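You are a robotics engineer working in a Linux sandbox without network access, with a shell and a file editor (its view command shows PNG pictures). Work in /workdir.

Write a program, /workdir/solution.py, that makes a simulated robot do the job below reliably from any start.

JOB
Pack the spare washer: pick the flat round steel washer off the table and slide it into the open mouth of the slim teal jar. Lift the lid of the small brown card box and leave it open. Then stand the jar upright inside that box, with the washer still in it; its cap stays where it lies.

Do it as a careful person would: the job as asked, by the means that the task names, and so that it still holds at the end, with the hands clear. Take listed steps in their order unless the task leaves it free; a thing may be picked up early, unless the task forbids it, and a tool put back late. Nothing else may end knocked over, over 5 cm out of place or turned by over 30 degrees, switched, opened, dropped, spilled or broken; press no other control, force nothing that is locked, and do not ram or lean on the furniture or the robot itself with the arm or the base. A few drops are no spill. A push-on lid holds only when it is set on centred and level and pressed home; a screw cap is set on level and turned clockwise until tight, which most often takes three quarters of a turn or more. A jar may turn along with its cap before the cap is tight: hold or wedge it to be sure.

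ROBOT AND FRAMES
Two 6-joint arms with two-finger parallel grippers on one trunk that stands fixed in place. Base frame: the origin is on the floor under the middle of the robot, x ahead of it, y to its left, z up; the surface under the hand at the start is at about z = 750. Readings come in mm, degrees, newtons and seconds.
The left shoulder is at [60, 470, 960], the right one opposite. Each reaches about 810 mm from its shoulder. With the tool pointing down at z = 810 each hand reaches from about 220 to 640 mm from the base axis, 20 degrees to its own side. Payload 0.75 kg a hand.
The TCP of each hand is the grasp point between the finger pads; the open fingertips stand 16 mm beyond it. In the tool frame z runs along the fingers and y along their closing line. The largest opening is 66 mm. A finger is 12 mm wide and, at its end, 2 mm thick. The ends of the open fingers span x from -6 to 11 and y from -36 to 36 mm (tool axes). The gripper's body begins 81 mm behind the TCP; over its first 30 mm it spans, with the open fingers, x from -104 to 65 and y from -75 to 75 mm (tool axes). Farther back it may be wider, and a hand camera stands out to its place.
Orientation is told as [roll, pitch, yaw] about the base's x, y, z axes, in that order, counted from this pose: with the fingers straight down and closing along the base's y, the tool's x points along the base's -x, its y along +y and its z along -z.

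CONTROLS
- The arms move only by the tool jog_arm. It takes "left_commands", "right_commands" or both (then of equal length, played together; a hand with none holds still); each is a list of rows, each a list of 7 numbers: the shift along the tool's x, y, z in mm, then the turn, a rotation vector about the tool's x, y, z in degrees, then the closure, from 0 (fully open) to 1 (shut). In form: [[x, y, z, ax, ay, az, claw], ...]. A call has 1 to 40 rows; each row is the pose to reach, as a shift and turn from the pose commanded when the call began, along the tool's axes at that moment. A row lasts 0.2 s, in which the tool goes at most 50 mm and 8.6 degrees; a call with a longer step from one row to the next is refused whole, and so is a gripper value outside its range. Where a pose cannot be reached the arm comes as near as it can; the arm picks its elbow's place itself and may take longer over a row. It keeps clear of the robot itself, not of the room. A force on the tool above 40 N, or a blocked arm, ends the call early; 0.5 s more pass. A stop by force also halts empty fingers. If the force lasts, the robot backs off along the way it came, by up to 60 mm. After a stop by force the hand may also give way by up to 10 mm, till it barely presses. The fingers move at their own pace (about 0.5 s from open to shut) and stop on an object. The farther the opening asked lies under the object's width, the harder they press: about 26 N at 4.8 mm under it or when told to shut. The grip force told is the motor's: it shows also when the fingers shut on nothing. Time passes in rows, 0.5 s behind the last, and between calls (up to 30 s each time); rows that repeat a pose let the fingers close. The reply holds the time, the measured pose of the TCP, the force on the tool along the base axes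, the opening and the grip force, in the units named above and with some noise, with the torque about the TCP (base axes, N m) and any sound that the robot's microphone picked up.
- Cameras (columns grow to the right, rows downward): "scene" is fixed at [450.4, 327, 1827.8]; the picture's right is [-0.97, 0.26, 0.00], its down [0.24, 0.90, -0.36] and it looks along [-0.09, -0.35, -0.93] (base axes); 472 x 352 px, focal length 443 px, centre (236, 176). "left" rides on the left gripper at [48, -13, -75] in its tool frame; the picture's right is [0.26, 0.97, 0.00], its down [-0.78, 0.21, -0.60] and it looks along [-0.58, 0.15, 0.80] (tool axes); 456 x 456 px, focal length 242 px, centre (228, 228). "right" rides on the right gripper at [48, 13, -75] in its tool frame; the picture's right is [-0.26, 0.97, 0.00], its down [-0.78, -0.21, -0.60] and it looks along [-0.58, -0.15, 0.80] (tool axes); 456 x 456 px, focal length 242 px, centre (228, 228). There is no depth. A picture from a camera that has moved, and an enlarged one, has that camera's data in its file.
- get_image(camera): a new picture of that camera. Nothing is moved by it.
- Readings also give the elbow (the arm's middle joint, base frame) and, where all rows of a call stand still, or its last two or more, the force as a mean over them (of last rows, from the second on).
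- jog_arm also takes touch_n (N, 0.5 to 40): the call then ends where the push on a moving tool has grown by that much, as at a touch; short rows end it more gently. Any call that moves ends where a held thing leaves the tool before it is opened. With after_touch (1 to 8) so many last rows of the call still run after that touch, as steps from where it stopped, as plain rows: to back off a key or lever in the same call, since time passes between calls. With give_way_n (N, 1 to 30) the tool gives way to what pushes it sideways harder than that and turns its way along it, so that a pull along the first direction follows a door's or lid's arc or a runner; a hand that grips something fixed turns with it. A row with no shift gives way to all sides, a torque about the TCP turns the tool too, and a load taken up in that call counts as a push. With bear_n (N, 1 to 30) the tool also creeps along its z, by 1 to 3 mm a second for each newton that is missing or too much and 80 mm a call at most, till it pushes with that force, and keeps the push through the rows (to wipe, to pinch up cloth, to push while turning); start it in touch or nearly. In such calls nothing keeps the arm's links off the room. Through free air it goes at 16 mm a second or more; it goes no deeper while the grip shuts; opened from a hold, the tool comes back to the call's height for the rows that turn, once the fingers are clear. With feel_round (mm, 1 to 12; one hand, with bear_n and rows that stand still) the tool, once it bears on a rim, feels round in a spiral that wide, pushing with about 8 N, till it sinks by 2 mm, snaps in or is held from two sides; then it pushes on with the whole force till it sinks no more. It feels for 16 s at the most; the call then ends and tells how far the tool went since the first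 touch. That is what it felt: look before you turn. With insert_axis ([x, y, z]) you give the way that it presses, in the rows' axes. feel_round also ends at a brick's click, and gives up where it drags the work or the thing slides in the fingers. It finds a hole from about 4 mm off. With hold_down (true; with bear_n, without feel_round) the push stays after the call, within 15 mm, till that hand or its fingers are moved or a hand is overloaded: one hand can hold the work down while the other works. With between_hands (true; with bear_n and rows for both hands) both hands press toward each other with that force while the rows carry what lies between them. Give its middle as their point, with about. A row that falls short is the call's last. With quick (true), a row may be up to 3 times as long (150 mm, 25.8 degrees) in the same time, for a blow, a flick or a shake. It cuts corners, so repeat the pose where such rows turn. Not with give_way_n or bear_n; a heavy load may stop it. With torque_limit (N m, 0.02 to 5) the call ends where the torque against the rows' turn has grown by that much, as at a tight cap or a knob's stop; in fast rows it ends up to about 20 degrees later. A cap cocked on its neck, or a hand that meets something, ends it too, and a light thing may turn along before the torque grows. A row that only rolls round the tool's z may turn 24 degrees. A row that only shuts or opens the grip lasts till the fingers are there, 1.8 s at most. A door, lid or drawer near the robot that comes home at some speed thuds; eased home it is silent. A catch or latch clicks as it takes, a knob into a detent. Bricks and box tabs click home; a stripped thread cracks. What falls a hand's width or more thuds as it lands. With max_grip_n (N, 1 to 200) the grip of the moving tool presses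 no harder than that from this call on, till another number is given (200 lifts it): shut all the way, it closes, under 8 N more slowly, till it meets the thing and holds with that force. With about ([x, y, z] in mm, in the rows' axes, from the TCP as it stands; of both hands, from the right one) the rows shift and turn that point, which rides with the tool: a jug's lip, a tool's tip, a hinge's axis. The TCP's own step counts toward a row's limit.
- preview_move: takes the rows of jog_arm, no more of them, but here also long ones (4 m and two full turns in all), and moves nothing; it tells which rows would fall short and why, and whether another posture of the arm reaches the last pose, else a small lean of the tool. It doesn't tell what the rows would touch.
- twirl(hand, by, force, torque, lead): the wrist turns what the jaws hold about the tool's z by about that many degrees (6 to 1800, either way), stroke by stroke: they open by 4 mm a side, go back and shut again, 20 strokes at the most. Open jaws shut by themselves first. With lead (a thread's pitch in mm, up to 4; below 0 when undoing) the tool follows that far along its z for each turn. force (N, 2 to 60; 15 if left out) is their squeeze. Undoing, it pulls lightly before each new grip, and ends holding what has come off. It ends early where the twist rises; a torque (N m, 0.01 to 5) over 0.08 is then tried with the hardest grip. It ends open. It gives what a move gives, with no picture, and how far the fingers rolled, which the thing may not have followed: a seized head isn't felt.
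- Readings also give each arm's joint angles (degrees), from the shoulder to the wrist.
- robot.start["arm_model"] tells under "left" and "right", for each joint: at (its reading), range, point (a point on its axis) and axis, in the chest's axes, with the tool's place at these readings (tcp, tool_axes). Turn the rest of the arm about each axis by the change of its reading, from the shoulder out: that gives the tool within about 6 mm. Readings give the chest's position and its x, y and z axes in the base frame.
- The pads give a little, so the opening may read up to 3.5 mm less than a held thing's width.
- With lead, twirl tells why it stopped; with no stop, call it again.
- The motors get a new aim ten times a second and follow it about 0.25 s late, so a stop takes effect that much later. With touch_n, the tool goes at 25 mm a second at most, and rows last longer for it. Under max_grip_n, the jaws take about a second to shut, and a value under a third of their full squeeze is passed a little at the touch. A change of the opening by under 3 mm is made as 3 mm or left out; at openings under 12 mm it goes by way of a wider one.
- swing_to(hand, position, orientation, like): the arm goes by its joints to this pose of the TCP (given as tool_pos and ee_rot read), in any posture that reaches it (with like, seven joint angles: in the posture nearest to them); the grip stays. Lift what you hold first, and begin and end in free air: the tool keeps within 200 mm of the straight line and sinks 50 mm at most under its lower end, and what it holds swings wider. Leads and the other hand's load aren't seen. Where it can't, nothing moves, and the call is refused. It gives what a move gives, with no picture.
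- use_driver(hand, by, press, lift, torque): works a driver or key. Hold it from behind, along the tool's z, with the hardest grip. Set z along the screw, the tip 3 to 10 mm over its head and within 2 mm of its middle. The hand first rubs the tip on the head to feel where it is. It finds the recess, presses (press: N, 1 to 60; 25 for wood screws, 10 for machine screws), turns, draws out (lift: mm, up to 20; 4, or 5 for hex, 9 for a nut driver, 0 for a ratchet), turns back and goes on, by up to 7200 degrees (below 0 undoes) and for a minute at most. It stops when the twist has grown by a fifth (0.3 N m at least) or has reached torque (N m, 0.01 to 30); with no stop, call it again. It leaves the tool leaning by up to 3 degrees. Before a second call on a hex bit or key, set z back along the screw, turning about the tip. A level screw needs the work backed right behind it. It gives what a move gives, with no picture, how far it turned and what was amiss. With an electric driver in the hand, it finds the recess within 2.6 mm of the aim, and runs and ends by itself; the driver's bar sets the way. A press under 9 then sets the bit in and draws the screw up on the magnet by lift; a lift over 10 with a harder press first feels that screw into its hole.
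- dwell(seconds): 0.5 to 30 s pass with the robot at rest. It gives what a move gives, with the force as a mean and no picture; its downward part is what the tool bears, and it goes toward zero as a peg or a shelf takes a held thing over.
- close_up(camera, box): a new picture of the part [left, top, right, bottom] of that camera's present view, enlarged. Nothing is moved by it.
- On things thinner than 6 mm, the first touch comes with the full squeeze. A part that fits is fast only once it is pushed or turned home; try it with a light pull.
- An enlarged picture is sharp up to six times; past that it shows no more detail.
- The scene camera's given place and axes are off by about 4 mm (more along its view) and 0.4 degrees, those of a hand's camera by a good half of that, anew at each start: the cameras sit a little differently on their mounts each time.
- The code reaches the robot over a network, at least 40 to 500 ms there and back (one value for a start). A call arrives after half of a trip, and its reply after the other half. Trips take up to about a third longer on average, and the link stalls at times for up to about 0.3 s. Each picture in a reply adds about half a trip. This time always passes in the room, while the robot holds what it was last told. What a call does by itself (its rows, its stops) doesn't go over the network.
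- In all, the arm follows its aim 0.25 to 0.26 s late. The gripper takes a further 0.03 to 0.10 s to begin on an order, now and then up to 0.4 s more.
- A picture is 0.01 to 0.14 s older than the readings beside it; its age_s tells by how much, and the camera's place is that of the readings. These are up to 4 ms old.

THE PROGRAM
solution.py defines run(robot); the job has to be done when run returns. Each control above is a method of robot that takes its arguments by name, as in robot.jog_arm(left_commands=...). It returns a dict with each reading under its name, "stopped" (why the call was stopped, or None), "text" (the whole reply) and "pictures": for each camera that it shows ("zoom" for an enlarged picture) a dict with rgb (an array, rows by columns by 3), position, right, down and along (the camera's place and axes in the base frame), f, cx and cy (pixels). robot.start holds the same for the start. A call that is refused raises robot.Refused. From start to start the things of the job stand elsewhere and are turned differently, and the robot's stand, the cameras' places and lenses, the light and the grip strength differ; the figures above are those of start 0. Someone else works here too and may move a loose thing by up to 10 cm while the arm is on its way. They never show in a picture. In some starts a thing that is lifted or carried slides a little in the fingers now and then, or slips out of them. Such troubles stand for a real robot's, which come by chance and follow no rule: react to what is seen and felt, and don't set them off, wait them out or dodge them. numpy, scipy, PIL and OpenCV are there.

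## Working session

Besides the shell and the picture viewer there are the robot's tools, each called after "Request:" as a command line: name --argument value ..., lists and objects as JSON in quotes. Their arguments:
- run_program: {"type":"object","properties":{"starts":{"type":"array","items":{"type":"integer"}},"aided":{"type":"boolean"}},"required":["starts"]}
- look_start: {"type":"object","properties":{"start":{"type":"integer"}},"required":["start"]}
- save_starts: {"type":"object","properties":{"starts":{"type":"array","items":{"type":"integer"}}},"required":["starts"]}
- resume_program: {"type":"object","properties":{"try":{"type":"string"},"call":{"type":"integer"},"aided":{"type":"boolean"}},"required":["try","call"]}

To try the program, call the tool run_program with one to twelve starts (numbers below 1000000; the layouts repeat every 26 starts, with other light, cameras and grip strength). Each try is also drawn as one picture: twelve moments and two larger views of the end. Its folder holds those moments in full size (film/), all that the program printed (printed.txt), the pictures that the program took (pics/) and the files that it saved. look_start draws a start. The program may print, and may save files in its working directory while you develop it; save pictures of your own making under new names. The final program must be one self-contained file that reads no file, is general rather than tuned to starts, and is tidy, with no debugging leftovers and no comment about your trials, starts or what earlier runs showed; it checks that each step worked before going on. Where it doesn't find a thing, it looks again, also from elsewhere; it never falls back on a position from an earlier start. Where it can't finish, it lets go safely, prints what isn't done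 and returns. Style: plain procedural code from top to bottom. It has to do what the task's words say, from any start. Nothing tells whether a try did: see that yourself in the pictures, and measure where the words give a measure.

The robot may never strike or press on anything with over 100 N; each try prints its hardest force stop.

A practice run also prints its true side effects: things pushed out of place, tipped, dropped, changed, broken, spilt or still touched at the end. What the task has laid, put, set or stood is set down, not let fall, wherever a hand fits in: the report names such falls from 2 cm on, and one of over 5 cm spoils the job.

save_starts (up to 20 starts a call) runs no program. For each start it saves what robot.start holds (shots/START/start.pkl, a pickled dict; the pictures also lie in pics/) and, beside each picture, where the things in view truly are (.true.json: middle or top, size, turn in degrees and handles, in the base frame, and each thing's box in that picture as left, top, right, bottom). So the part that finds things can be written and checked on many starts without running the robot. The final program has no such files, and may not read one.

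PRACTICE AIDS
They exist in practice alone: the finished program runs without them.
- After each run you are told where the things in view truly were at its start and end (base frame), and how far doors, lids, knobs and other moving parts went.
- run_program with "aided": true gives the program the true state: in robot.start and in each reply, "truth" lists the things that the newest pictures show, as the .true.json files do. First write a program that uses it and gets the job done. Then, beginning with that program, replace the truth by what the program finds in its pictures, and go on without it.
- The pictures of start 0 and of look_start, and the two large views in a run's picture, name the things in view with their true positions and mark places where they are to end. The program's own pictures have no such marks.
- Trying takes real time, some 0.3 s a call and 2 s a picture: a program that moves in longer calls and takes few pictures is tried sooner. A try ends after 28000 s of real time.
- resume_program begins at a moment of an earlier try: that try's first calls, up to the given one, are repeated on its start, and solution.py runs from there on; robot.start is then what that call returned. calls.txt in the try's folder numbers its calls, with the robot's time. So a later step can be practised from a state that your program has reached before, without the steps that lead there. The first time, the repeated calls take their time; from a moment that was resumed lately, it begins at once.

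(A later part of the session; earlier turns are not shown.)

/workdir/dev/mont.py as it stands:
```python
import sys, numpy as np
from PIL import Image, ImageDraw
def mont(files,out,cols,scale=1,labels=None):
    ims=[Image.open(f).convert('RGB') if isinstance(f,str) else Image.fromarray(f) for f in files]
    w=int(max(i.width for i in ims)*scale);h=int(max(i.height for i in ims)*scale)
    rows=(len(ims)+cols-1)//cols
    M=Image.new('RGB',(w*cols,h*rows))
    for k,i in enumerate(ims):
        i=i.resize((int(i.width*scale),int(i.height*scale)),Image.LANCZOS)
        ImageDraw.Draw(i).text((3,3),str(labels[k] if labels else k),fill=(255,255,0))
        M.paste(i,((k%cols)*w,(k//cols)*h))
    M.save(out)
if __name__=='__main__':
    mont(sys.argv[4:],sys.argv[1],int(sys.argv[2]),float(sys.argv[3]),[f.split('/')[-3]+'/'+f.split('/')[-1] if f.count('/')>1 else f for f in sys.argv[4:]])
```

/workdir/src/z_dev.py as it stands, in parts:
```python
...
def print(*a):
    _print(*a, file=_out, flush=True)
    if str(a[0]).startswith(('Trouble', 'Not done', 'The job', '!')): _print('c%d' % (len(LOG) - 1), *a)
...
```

View /workdir/dev/m1.png

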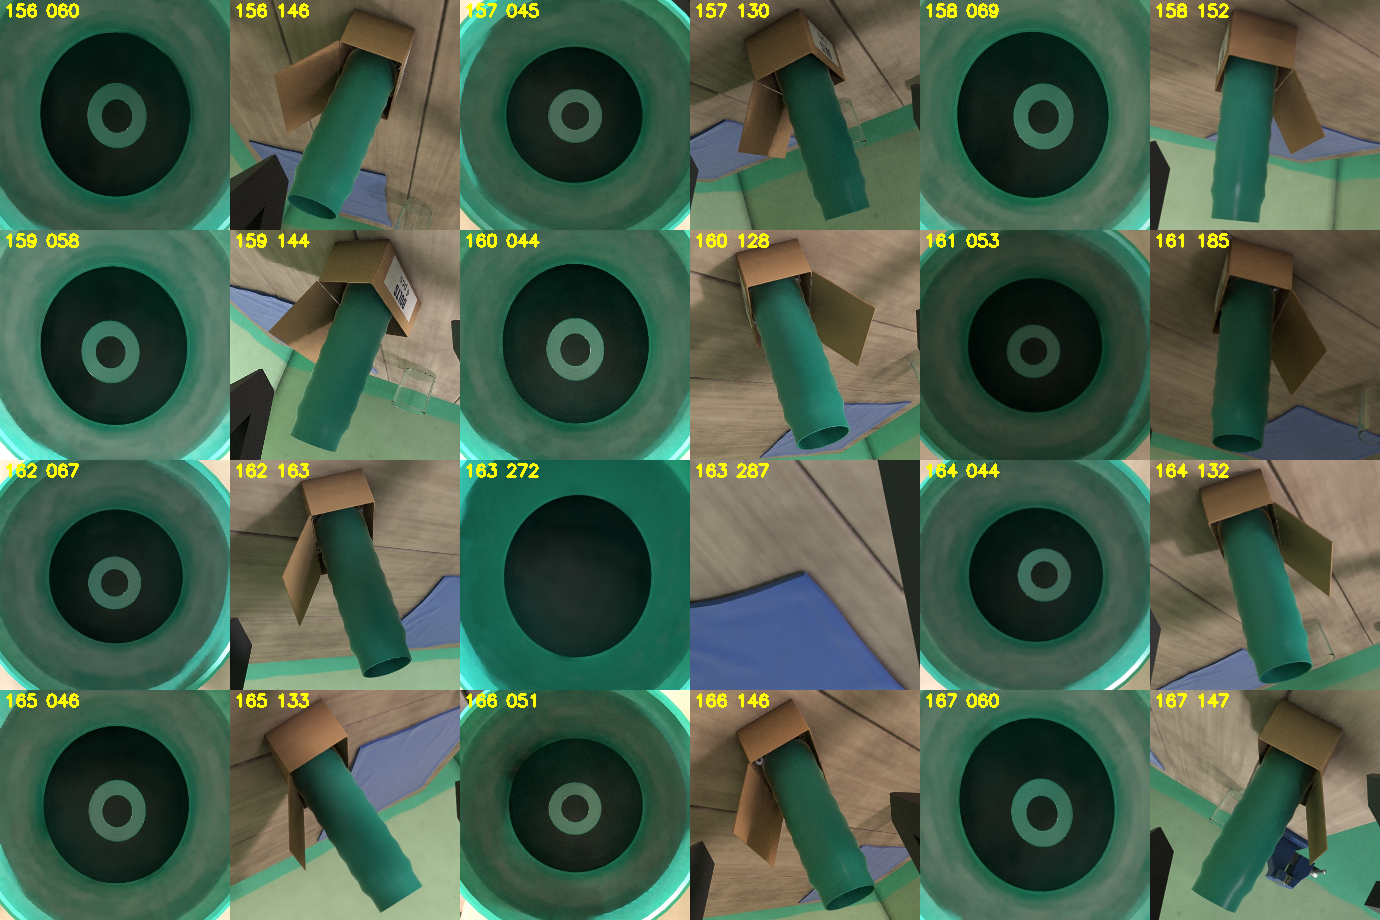

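Request:
run_program --starts '[168,169,170,171,172,173,174,175,176,177,178,179]' --aided false

```text
start 168: the program ran to its end; ended at 241 s after 134 calls; force stops 0; side effects: none; picture: runs/041_start168/film.png
truly, at the start (base frame, mm): washer middle [464.0, -126.0, 751.0], turned 160.0 degrees; bolt box lid middle [668.0, 216.0, 801.0], turned to -0.0 degrees (shut 0.0, open 130.0); teal ribbed jar middle [353.0, 2.0, 847.0], turned 102.0 degrees
truly, at the end (base frame, mm): teal jar top [674.0, 207.0, 777.0], turned 132.0 degrees; bolt box lid middle [639.0, 161.0, 834.0], turned to 121.0 degrees (shut 0.0, open 130.0); teal ribbed jar middle [673.0, 207.0, 870.0], turned 132.0 degrees
truly, parts that move: bolt box lid turns from 0 (shut) to 130 (open) degrees: -0 at the start, -0 to 121 on the way, 121 at the end
Trouble: what the right hand held has slipped out
Trouble: what the left hand held has slipped out
The job is done.

start 169: the program ran to its end; ended at 228 s after 119 calls; force stops 0; side effects: none; picture: runs/041_start169/film.png
truly, at the start (base frame, mm): washer middle [422.0, -133.0, 751.0], turned -156.0 degrees; bolt box lid middle [603.0, 179.0, 801.0], turned to -0.0 degrees (shut 0.0, open 130.0); teal ribbed jar middle [431.0, 158.0, 847.0], turned 131.0 degrees; spares box top [605.0, 175.0, 754.0], turned -155.0 degrees
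truly, at the end (base frame, mm): washer middle [602.0, 175.0, 778.0], turned -92.0 degrees; teal jar top [602.0, 173.0, 776.0], turned 143.0 degrees; bolt box lid middle [629.0, 124.0, 835.0], turned to 119.3 degrees (shut 0.0, open 130.0); teal ribbed jar middle [604.0, 171.0, 870.0], turned 143.0 degrees; spares box top [605.0, 175.0, 754.0], turned -155.0 degrees; vice jaw middle [340.0, 680.0, 820.0], slid to 0.0 (shut 0.0, open 80.0); vice screw bar middle [265.0, 680.0, 796.0], turned to 0.0 degrees (shut 0.0, open 200.0)
truly, parts that move: bolt box lid turns from 0 (shut) to 130 (open) degrees: -0 at the start, -0 to 119.3 on the way, 119.3 at the end; vice jaw slides from 0 (shut) to 80 (open) mm: 0 at the start, 0 to 0 on the way, 0 at the end; vice screw bar turns from 0 (shut) to 200 (open) degrees: 0 at the start, 0 to 0 on the way, 0 at the end
The job is done.

start 170: the program ran to its end; ended at 248 s after 136 calls; force stops 0; side effects: none; picture: runs/041_start170/film.png
truly, at the start (base frame, mm): washer middle [368.0, -142.0, 751.0], turned -161.0 degrees; teal jar top [418.0, -55.0, 754.0], turned -97.0 degrees; bolt box lid middle [455.0, 142.0, 801.0], turned to -0.0 degrees (shut 0.0, open 130.0); teal ribbed jar middle [418.0, -55.0, 847.0], turned -97.0 degrees; spares box top [452.0, 145.0, 754.0], turned 47.0 degrees; bolt box middle [452.0, 145.0, 775.0], turned 47.0 degrees
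truly, at the end (base frame, mm): washer middle [442.0, 138.0, 778.0], turned -131.0 degrees; teal jar top [446.0, 141.0, 776.0], turned -83.0 degrees; bolt box lid middle [405.0, 184.0, 834.0], turned to 123.0 degrees (shut 0.0, open 130.0); teal ribbed jar middle [447.0, 140.0, 870.0], turned -83.0 degrees; spares box top [447.0, 143.0, 754.0], turned 46.0 degrees; vice jaw middle [340.0, 680.0, 820.0], slid to 0.0 (shut 0.0, open 80.0); tumbler middle [535.0, 550.0, 796.0], turned -90.0 degrees
truly, parts that move: bolt box lid turns from 0 (shut) to 130 (open) degrees: -0 at the start, -0 to 123 on the way, 123 at the end; vice jaw slides from 0 (shut) to 80 (open) mm: 0 at the start, 0 to 0 on the way, 0 at the end
The job is done.

start 171: the program ran to its end; ended at 235 s after 112 calls; force stops 0; side effects: none; picture: runs/041_start171/film.png
truly, at the start (base frame, mm): washer middle [502.0, -281.0, 751.0], turned -131.0 degrees; bolt box lid middle [485.0, 220.0, 801.0], turned to -0.0 degrees (shut 0.0, open 130.0); teal ribbed jar middle [396.0, -4.0, 847.0], turned -44.0 degrees; bolt box middle [488.0, 223.0, 775.0], turned -39.0 degrees
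truly, at the end (base frame, mm): teal jar top [490.0, 223.0, 776.0], turned -20.0 degrees; bolt box lid middle [526.0, 270.0, 833.0], turned to 123.3 degrees (shut 0.0, open 130.0); teal ribbed jar middle [490.0, 222.0, 870.0], turned -20.0 degrees; spares box top [489.0, 225.0, 754.0], turned -39.0 degrees; vice jaw middle [340.0, 680.0, 820.0], slid to 0.0 (shut 0.0, open 80.0); vice screw bar middle [265.0, 680.0, 796.0], turned to 0.0 degrees (shut 0.0, open 200.0)
truly, parts that move: bolt box lid turns from 0 (shut) to 130 (open) degrees: -0 at the start, -0 to 123.3 on the way, 123.3 at the end; vice jaw slides from 0 (shut) to 80 (open) mm: 0 at the start, 0 to 0 on the way, 0 at the end; vice screw bar turns from 0 (shut) to 200 (open) degrees: 0 at the start, 0 to 0 on the way, 0 at the end
The job is done.

start 172: the program ran to its end; ended at 233 s after 123 calls; force stops 0; side effects: none; picture: runs/041_start172/film.png
truly, at the start (base frame, mm): washer middle [446.0, -258.0, 751.0], turned -172.0 degrees; teal jar top [352.0, -74.0, 754.0], turned -174.0 degrees; bolt box lid middle [513.0, 340.0, 801.0], turned to -0.0 degrees (shut 0.0, open 130.0); teal ribbed jar middle [352.0, -74.0, 847.0], turned -174.0 degrees; spares box top [517.0, 342.0, 754.0], turned -62.0 degrees
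truly, at the end (base frame, mm): teal jar top [516.0, 348.0, 777.0], turned -127.0 degrees; bolt box lid middle [571.0, 370.0, 833.0], turned to 125.0 degrees (shut 0.0, open 130.0); teal ribbed jar middle [512.0, 347.0, 870.0], turned -127.0 degrees
truly, parts that move: bolt box lid turns from 0 (shut) to 130 (open) degrees: -0 at the start, -0 to 125 on the way, 125 at the end
The job is done.

start 173: the program ran to its end; ended at 222 s after 109 calls; force stops 0; side effects: none; picture: runs/041_start173/film.png
truly, at the start (base frame, mm): washer middle [384.0, -260.0, 751.0], turned 19.0 degrees; teal jar top [511.0, -45.0, 754.0], turned 85.0 degrees; bolt box lid middle [693.0, 268.0, 801.0], turned to -0.0 degrees (shut 0.0, open 130.0); teal ribbed jar middle [511.0, -45.0, 847.0], turned 85.0 degrees; spares box top [695.0, 265.0, 754.0], turned -147.0 degrees
truly, at the end (base frame, mm): teal jar top [698.0, 263.0, 776.0], turned 113.0 degrees; bolt box lid middle [727.0, 214.0, 834.0], turned to 121.7 degrees (shut 0.0, open 130.0); teal ribbed jar middle [699.0, 263.0, 870.0], turned 113.0 degrees
truly, parts that move: bolt box lid turns from 0 (shut) to 130 (open) degrees: -0 at the start, -0 to 121.7 on the way, 121.7 at the end
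The job is done.

start 174: the program ran to its end; ended at 225 s after 124 calls; force stops 0; side effects: none; picture: runs/041_start174/film.png
truly, at the start (base frame, mm): washer middle [366.0, -199.0, 751.0], turned 33.0 degrees; bolt box lid middle [643.0, 233.0, 801.0], turned to -0.0 degrees (shut 0.0, open 130.0); teal ribbed jar middle [531.0, -50.0, 847.0], turned 75.0 degrees
truly, at the end (base frame, mm): teal jar top [644.0, 228.0, 776.0], turned 105.0 degrees; bolt box lid middle [685.0, 186.0, 834.0], turned to 121.9 degrees (shut 0.0, open 130.0); teal ribbed jar middle [644.0, 226.0, 870.0], turned 105.0 degrees; spares box top [646.0, 229.0, 754.0], turned -139.0 degrees; vice jaw middle [340.0, 680.0, 820.0], slid to 0.0 (shut 0.0, open 80.0); vice screw bar middle [265.0, 680.0, 796.0], turned to 0.0 degrees (shut 0.0, open 200.0)
truly, parts that move: bolt box lid turns from 0 (shut) to 130 (open) degrees: -0 at the start, -0 to 121.9 on the way, 121.9 at the end; vice jaw slides from 0 (shut) to 80 (open) mm: 0 at the start, 0 to 0 on the way, 0 at the end; vice screw bar turns from 0 (shut) to 200 (open) degrees: 0 at the start, 0 to 0 on the way, 0 at the end
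The job is done.

start 175: the program ran to its end; ended at 219 s after 114 calls; force stops 0; side effects: none; picture: runs/041_start175/film.png
truly, at the start (base frame, mm): washer middle [315.0, -285.0, 751.0], turned -58.0 degrees; teal jar top [265.0, 14.0, 754.0], turned 165.0 degrees; bolt box lid middle [453.0, -10.0, 801.0], turned to -0.0 degrees (shut 0.0, open 130.0); teal ribbed jar middle [265.0, 14.0, 847.0], turned 165.0 degrees; spares box top [457.0, -10.0, 754.0], turned -89.0 degrees; bolt box middle [457.0, -10.0, 775.0], turned -89.0 degrees
truly, at the end (base frame, mm): teal jar top [459.0, -13.0, 776.0], turned -178.0 degrees; bolt box lid middle [516.0, -9.0, 834.0], turned to 121.7 degrees (shut 0.0, open 130.0); teal ribbed jar middle [461.0, -13.0, 870.0], turned -178.0 degrees; spares box top [459.0, -11.0, 754.0], turned -88.0 degrees; tumbler middle [500.0, 518.0, 796.0], turned -90.0 degrees
truly, parts that move: bolt box lid turns from 0 (shut) to 130 (open) degrees: -0 at the start, -0 to 121.7 on the way, 121.7 at the end
The job is done.

start 176: the program ran to its end; ended at 320 s after 166 calls; force stops 0; side effects: none; picture: runs/041_start176/film.png
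truly, at the start (base frame, mm): washer middle [602.0, -201.0, 751.0], turned -57.0 degrees; teal jar top [462.0, 78.0, 754.0], turned 175.0 degrees; bolt box lid middle [600.0, 113.0, 801.0], turned to -0.0 degrees (shut 0.0, open 130.0); teal ribbed jar middle [462.0, 78.0, 847.0], turned 175.0 degrees; spares box top [603.0, 111.0, 754.0], turned -130.0 degrees
truly, at the end (base frame, mm): washer middle [604.0, 107.0, 778.0], turned -60.0 degrees; teal jar top [607.0, 110.0, 776.0], turned -166.0 degrees; bolt box lid middle [650.0, 72.0, 833.0], turned to 123.9 degrees (shut 0.0, open 130.0); teal ribbed jar middle [606.0, 109.0, 870.0], turned -166.0 degrees; spares box top [606.0, 110.0, 754.0], turned -131.0 degrees; vice jaw middle [340.0, 680.0, 820.0], slid to 0.0 (shut 0.0, open 80.0); vice screw bar middle [265.0, 680.0, 796.0], turned to 0.0 degrees (shut 0.0, open 200.0)
truly, parts that move: bolt box lid turns from 0 (shut) to 130 (open) degrees: -0 at the start, -0 to 123.9 on the way, 123.9 at the end; vice jaw slides from 0 (shut) to 80 (open) mm: 0 at the start, 0 to 0 on the way, 0 at the end; vice screw bar turns from 0 (shut) to 200 (open) degrees: 0 at the start, 0 to 0 on the way, 0 at the end
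Trouble: what the right hand held has slipped out
The job is done.

start 177: the program ran to its end; ended at 233 s after 124 calls; force stops 0; side effects: none; picture: runs/041_start177/film.png
truly, at the start (base frame, mm): washer middle [366.0, -150.0, 751.0], turned 121.0 degrees; bolt box lid middle [452.0, 31.0, 801.0], turned to -0.0 degrees (shut 0.0, open 130.0); teal ribbed jar middle [271.0, 8.0, 847.0], turned -127.0 degrees; spares box top [452.0, 27.0, 754.0], turned 174.0 degrees; bolt box middle [452.0, 27.0, 775.0], turned 174.0 degrees
truly, at the end (base frame, mm): washer middle [449.0, 24.0, 778.0], turned -119.0 degrees; teal jar top [449.0, 25.0, 776.0], turned -110.0 degrees; bolt box lid middle [446.0, -32.0, 834.0], turned to 122.7 degrees (shut 0.0, open 130.0); teal ribbed jar middle [450.0, 23.0, 870.0], turned -110.0 degrees; spares box top [452.0, 26.0, 754.0], turned 174.0 degrees
truly, parts that move: bolt box lid turns from 0 (shut) to 130 (open) degrees: -0 at the start, -0 to 122.7 on the way, 122.7 at the end
Trouble: the washer is not where it was seen
The job is done.

start 178: the program ran to its end; ended at 241 s after 127 calls; force stops 0; side effects: none; picture: runs/041_start178/film.png
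truly, at the start (base frame, mm): washer middle [423.0, -203.0, 751.0], turned 146.0 degrees; bolt box lid middle [417.0, 26.0, 801.0], turned to -0.0 degrees (shut 0.0, open 130.0); teal ribbed jar middle [258.0, -54.0, 847.0], turned 26.0 degrees; spares box top [421.0, 26.0, 754.0], turned -89.0 degrees; bolt box middle [421.0, 26.0, 775.0], turned -89.0 degrees
truly, at the end (base frame, mm): washer middle [428.0, 24.0, 778.0], turned -167.0 degrees; teal jar top [426.0, 20.0, 776.0], turned 46.0 degrees; bolt box lid middle [482.0, 27.0, 834.0], turned to 121.8 degrees (shut 0.0, open 130.0); teal ribbed jar middle [427.0, 19.0, 870.0], turned 46.0 degrees; spares box top [425.0, 26.0, 754.0], turned -88.0 degrees; tumbler middle [500.0, 503.0, 796.0], turned -90.0 degrees
truly, parts that move: bolt box lid turns from 0 (shut) to 130 (open) degrees: -0 at the start, -0 to 121.8 on the way, 121.8 at the end
The job is done.

start 179: the program ran to its end; ended at 213 s after 109 calls; force stops 0; side effects: none; picture: runs/041_start179/film.png
truly, at the start (base frame, mm): washer middle [519.0, -227.0, 751.0], turned 90.0 degrees; teal jar top [450.0, 0.0, 754.0], turned 55.0 degrees; bolt box lid middle [490.0, 193.0, 801.0], turned to -0.0 degrees (shut 0.0, open 130.0); teal ribbed jar middle [450.0, 0.0, 847.0], turned 55.0 degrees; spares box top [493.0, 196.0, 754.0], turned -40.0 degrees; bolt box middle [493.0, 196.0, 775.0], turned -40.0 degrees
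truly, at the end (base frame, mm): teal jar top [497.0, 196.0, 776.0], turned 71.0 degrees; bolt box lid middle [532.0, 242.0, 834.0], turned to 122.1 degrees (shut 0.0, open 130.0); teal ribbed jar middle [498.0, 195.0, 870.0], turned 71.0 degrees; spares box top [494.0, 198.0, 754.0], turned -40.0 degrees; vice jaw middle [340.0, 680.0, 820.0], slid to 0.0 (shut 0.0, open 80.0); vice screw bar middle [265.0, 680.0, 796.0], turned to 0.0 degrees (shut 0.0, open 200.0)
truly, parts that move: bolt box lid turns from 0 (shut) to 130 (open) degrees: -0 at the start, -0 to 122.1 on the way, 122.1 at the end; vice jaw slides from 0 (shut) to 80 (open) mm: 0 at the start, 0 to 0 on the way, 0 at the end; vice screw bar turns from 0 (shut) to 200 (open) degrees: 0 at the start, 0 to 0 on the way, 0 at the end
The job is done.
```

```bash
cd /workdir && python3 dev/verify.py dev/m1.png runs/041_start*; python3 dev/mont.py dev/m2.png 2 0.55 runs/039_start158/film.png runs/039_start162/film.png runs/041_start168/film.png runs/041_start176/film.png; for s in 039_start158 039_start162 041_start168 041_start176 039_start164; do echo == $s; ls runs/$s; cat runs/$s/printed.txt; ls runs/$s/pics | grep png | sed 's/.png//; s/_scene/S/; s/_zoom/z/; s/_left/L/; s/_right/R/' | tr '\n' ' '; echo; done; sed -n 18,36p runs/039_start164/calls.txt | tr '\n' ';'; cmp solution.py runs/041_start179/solution.py && echo identical
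```

```text
== 039_start158
calls.txt
film
film.png
pics
printed.txt
solution.py
Trouble: what the right hand held has slipped out
The job is done.
000L 000R 000S 001L 002R 004S 005z 006S 007S 008z 009S 010z 012z 015z 019z 023z 033S 034z 035S 036S 037z 039z 042z 045z 049z 054z 057z 066z 068z 069z 074S 075z 076S 077S 078z 080z 083z 085z 087z 090z 097S 098z 100z 104S 105z 106S 107S 108z 110z 112z 115z 120z 124z 127z 129z 131z 134z 142z 152z 
== 039_start162
calls.txt
film
film.png
pics
printed.txt
solution.py
Trouble: what the right hand held has slipped out
The job is done.
000L 000R 000S 001L 002R 004S 005z 006S 007S 008z 009S 010z 012z 015z 018z 022z 030S 031z 032S 033S 034z 036z 039z 043z 047z 052z 056z 065z 066z 067z 071S 072z 073S 074S 075z 077z 080z 082z 086z 089z 097S 098z 100z 104S 105z 106S 107S 108z 110z 113z 116z 119z 123z 128z 131z 134z 136z 138z 145z 153z 163z 
== 041_start168
calls.txt
film
film.png
pics
printed.txt
solution.py
Trouble: what the right hand held has slipped out
Trouble: what the left hand held has slipped out
The job is done.
000L 000R 000S 001L 002R 004S 005z 006S 007S 008z 009S 010z 012z 015z 022z 025z 035S 036z 037S 038z 039S 040S 041z 042S 044z 048z 049z 053S 054z 055S 056S 057z 059z 062z 066z 070z 081S 082z 084z 088S 089z 090S 091S 092z 094z 098z 100z 108S 109z 110S 111S 112z 114z 116z 120z 127z 131z 133z 135z 138z 140z 147z 156z 
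== 041_start176
calls.txt
film
film.png
pics
printed.txt
solution.py
Trouble: what the right hand held has slipped out
The job is done.
000L 000R 000S 001L 002R 006S 007z 008S 009S 010z 011S 012z 014z 017z 020z 024z 033S 034z 035S 036S 037z 039z 042z 045z 049z 054z 058z 067z 069z 070z 074S 075z 076S 077S 078z 080z 083z 085z 088z 098S 099z 101z 105S 106z 107S 108S 109z 111z 114z 117z 123z 126z 130z 132z 134z 138z 141z 144z 147z 150z 153z 155z 157z 160z 163z 165z 169z 171z 173z 175z 183z 193z 
== 039_start164
calls.txt
film
film.png
pics
printed.txt
solution.py
The job is done.
000L 000R 000S 001L 002R 006S 007z 008S 009S 010z 011S 012z 014z 016z 020z 022z 028z 031z 040z 043z 044z 048S 049z 050S 051S 052z 054z 057z 059z 061z 070S 071z 073z 077S 078z 079S 080S 081z 083z 086z 089z 095z 098z 101z 103z 105z 112z 121z 132z 
18 16.3 s close_up;19 18.0 s jog_arm;20 18.0 s close_up;21 19.8 s jog_arm;22 23.6 s jog_arm;23 28.0 s jog_arm;24 28.0 s close_up;25 30.4 s jog_arm;26 31.6 s jog_arm;27 31.6 s close_up;28 34.7 s jog_arm;29 36.9 s jog_arm;30 39.9 s jog_arm;31 41.6 s jog_arm;32 46.1 s jog_arm;33 46.1 s close_up;34 47.4 s jog_arm;35 48.6 s jog_arm;36 48.6 s close_up;identical
```

View /workdir/dev/m1.png

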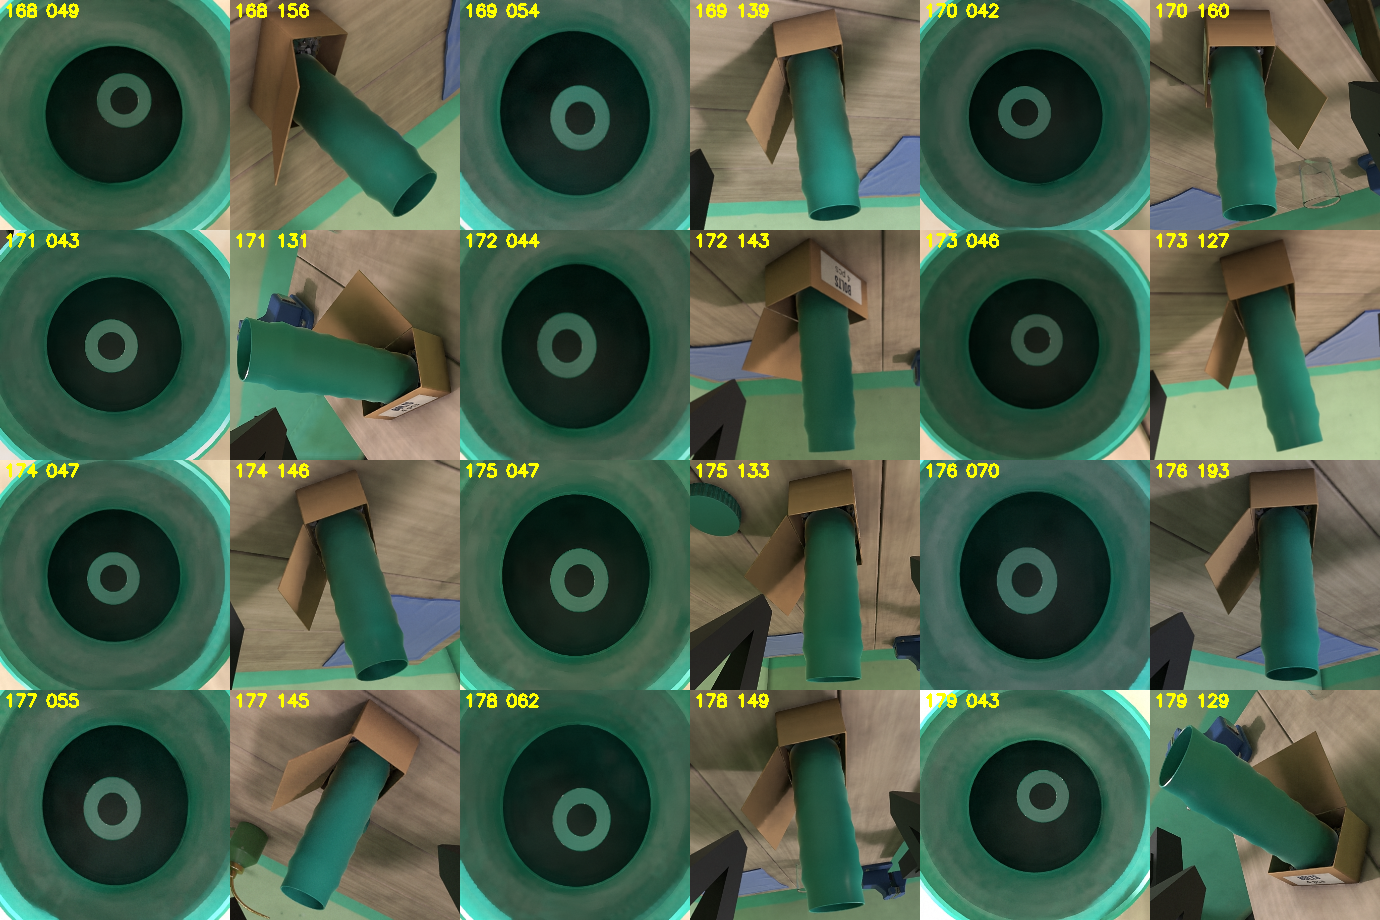

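```bash
cd /workdir && for r in runs/039_start* runs/041_start*; do python3 - "$r" <<'EOF'
import sys,glob,os
r=sys.argv[1]; f=[os.path.basename(x) for x in sorted(glob.glob(r+'/pics/*.png'))]
last=max(i for i,x in enumerate(f) if 'scene' in x)
print(r[-3:],len(f)-last-1,end=' | ')
EOF
done; echo; for s in 170 176; do python3 dev/mont.py dev/m_$s.png 8 0.38 $(ls runs/041_start$s/pics/*.png | tail -24); done; python3 dev/mont.py dev/m_161.png 8 0.38 $(ls runs/039_start161/pics/*.png | tail -24); python3 -c "
import cv2,numpy as np
ims=[cv2.imread(f'/workdir/dev/m_{s}.png') for s in (161,170,176)]
w=max(i.shape[1] for i in ims)
cv2.imwrite('/workdir/dev/m2.png',np.vstack([np.pad(i,((0,6),(0,w-i.shape[1]),(0,0))) for i in ims]))"; cmp solution.py dev/final_v2.py && echo final in place
```

```text
156 12 | 157 12 | 158 12 | 159 12 | 160 13 | 161 21 | 162 14 | 163 13 | 164 12 | 165 14 | 166 12 | 167 14 | 168 12 | 169 12 | 170 13 | 171 12 | 172 14 | 173 12 | 174 14 | 175 14 | 176 26 | 177 12 | 178 13 | 179 12 | 
final in place
```

View /workdir/dev/m2.png

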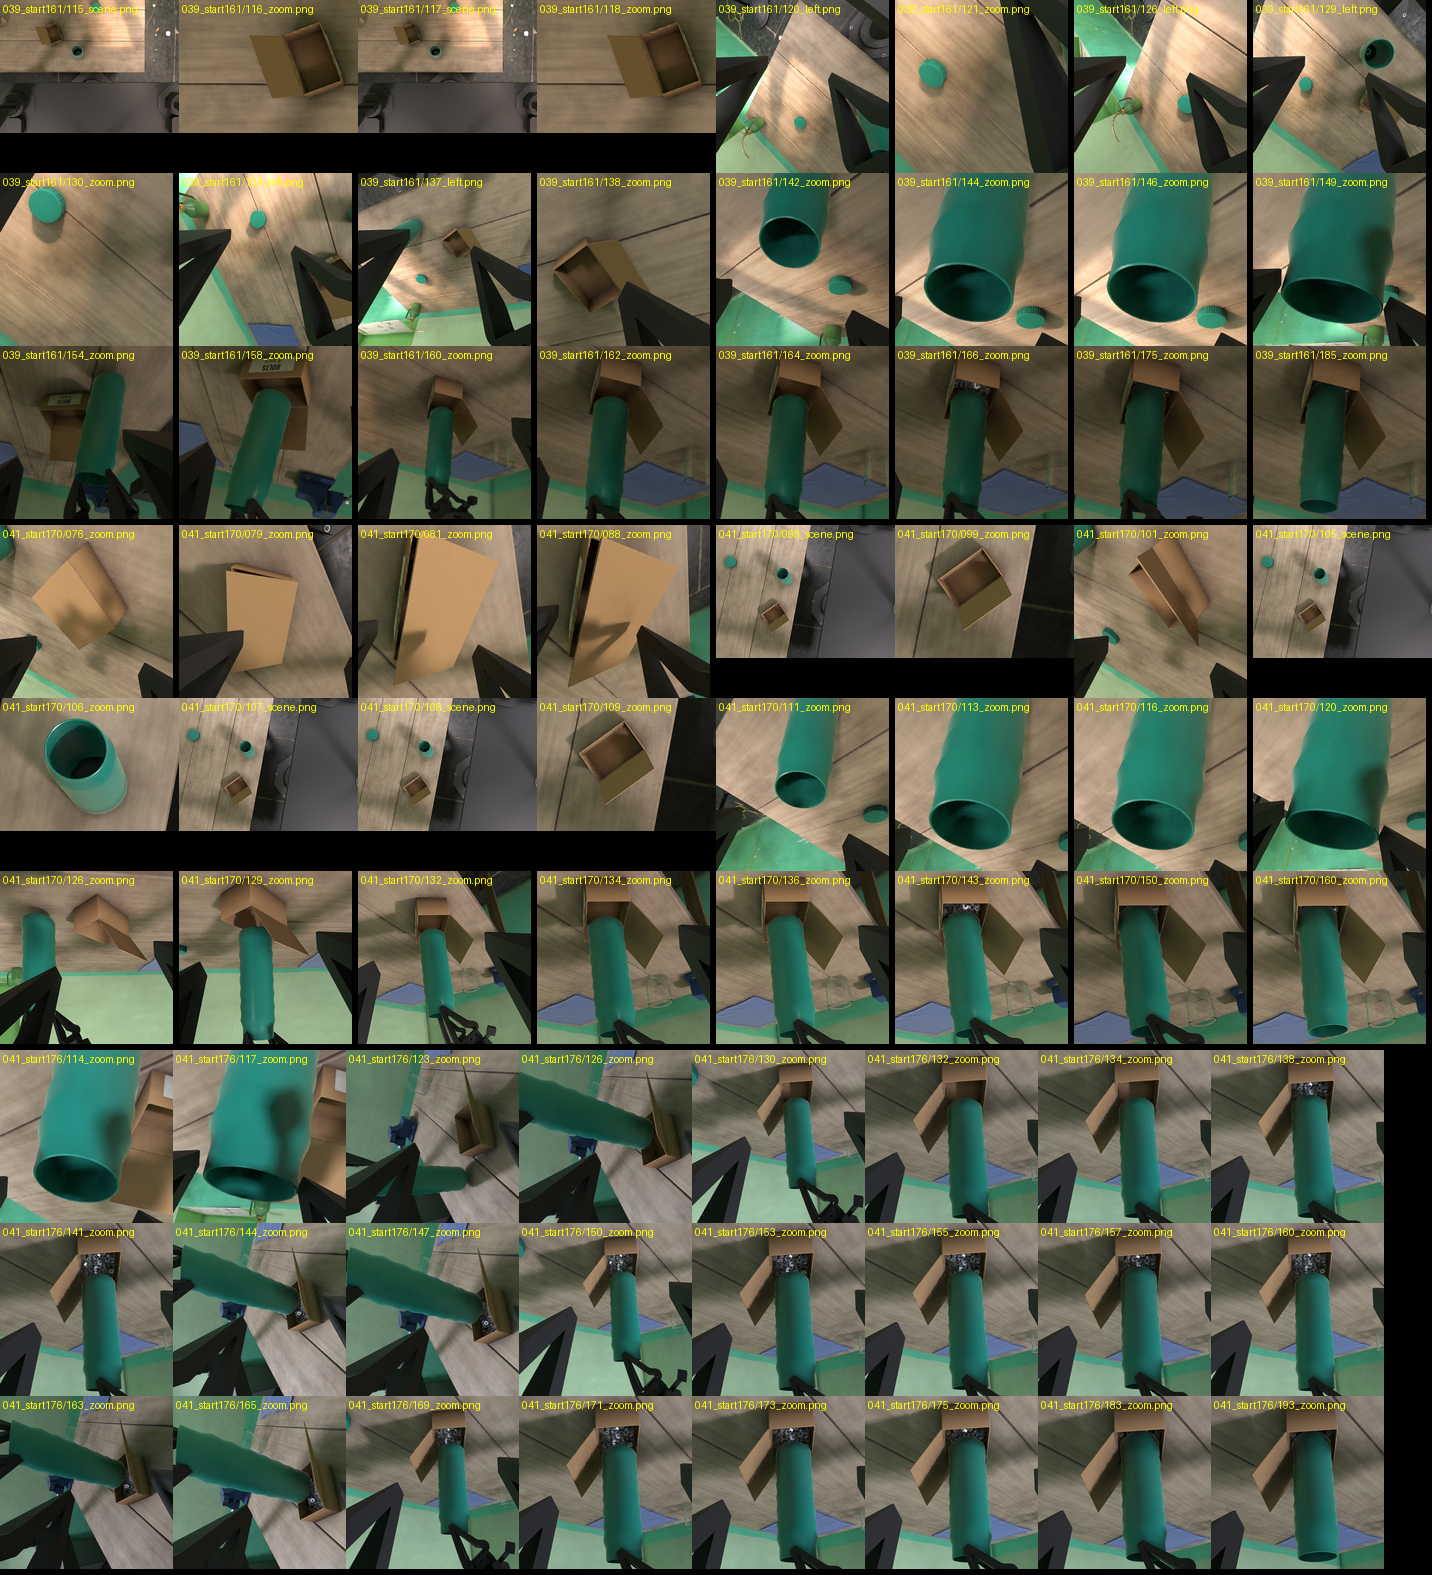

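View /workdir/runs/041_start176/film.png

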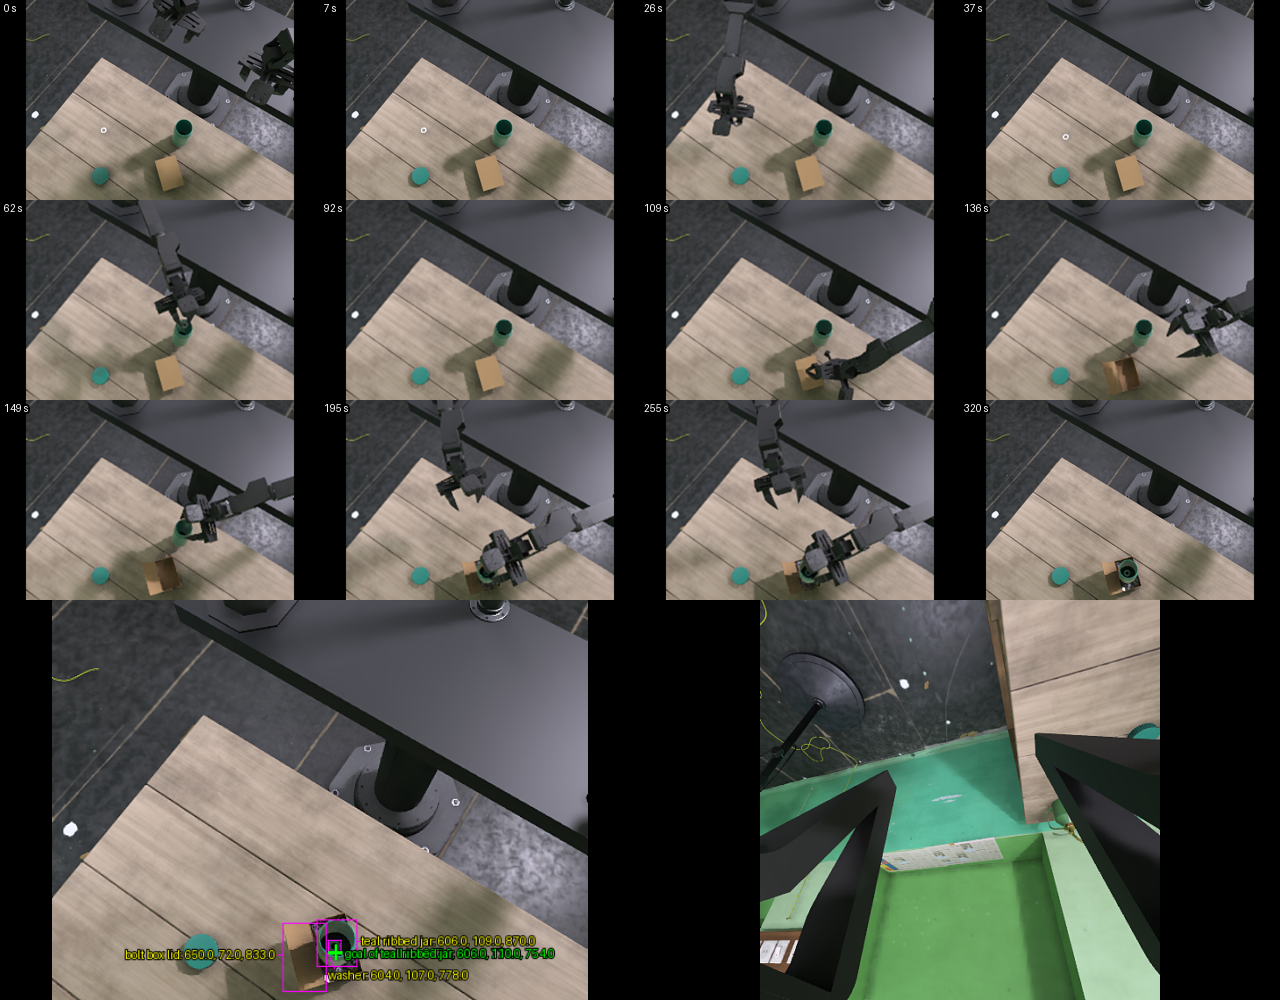

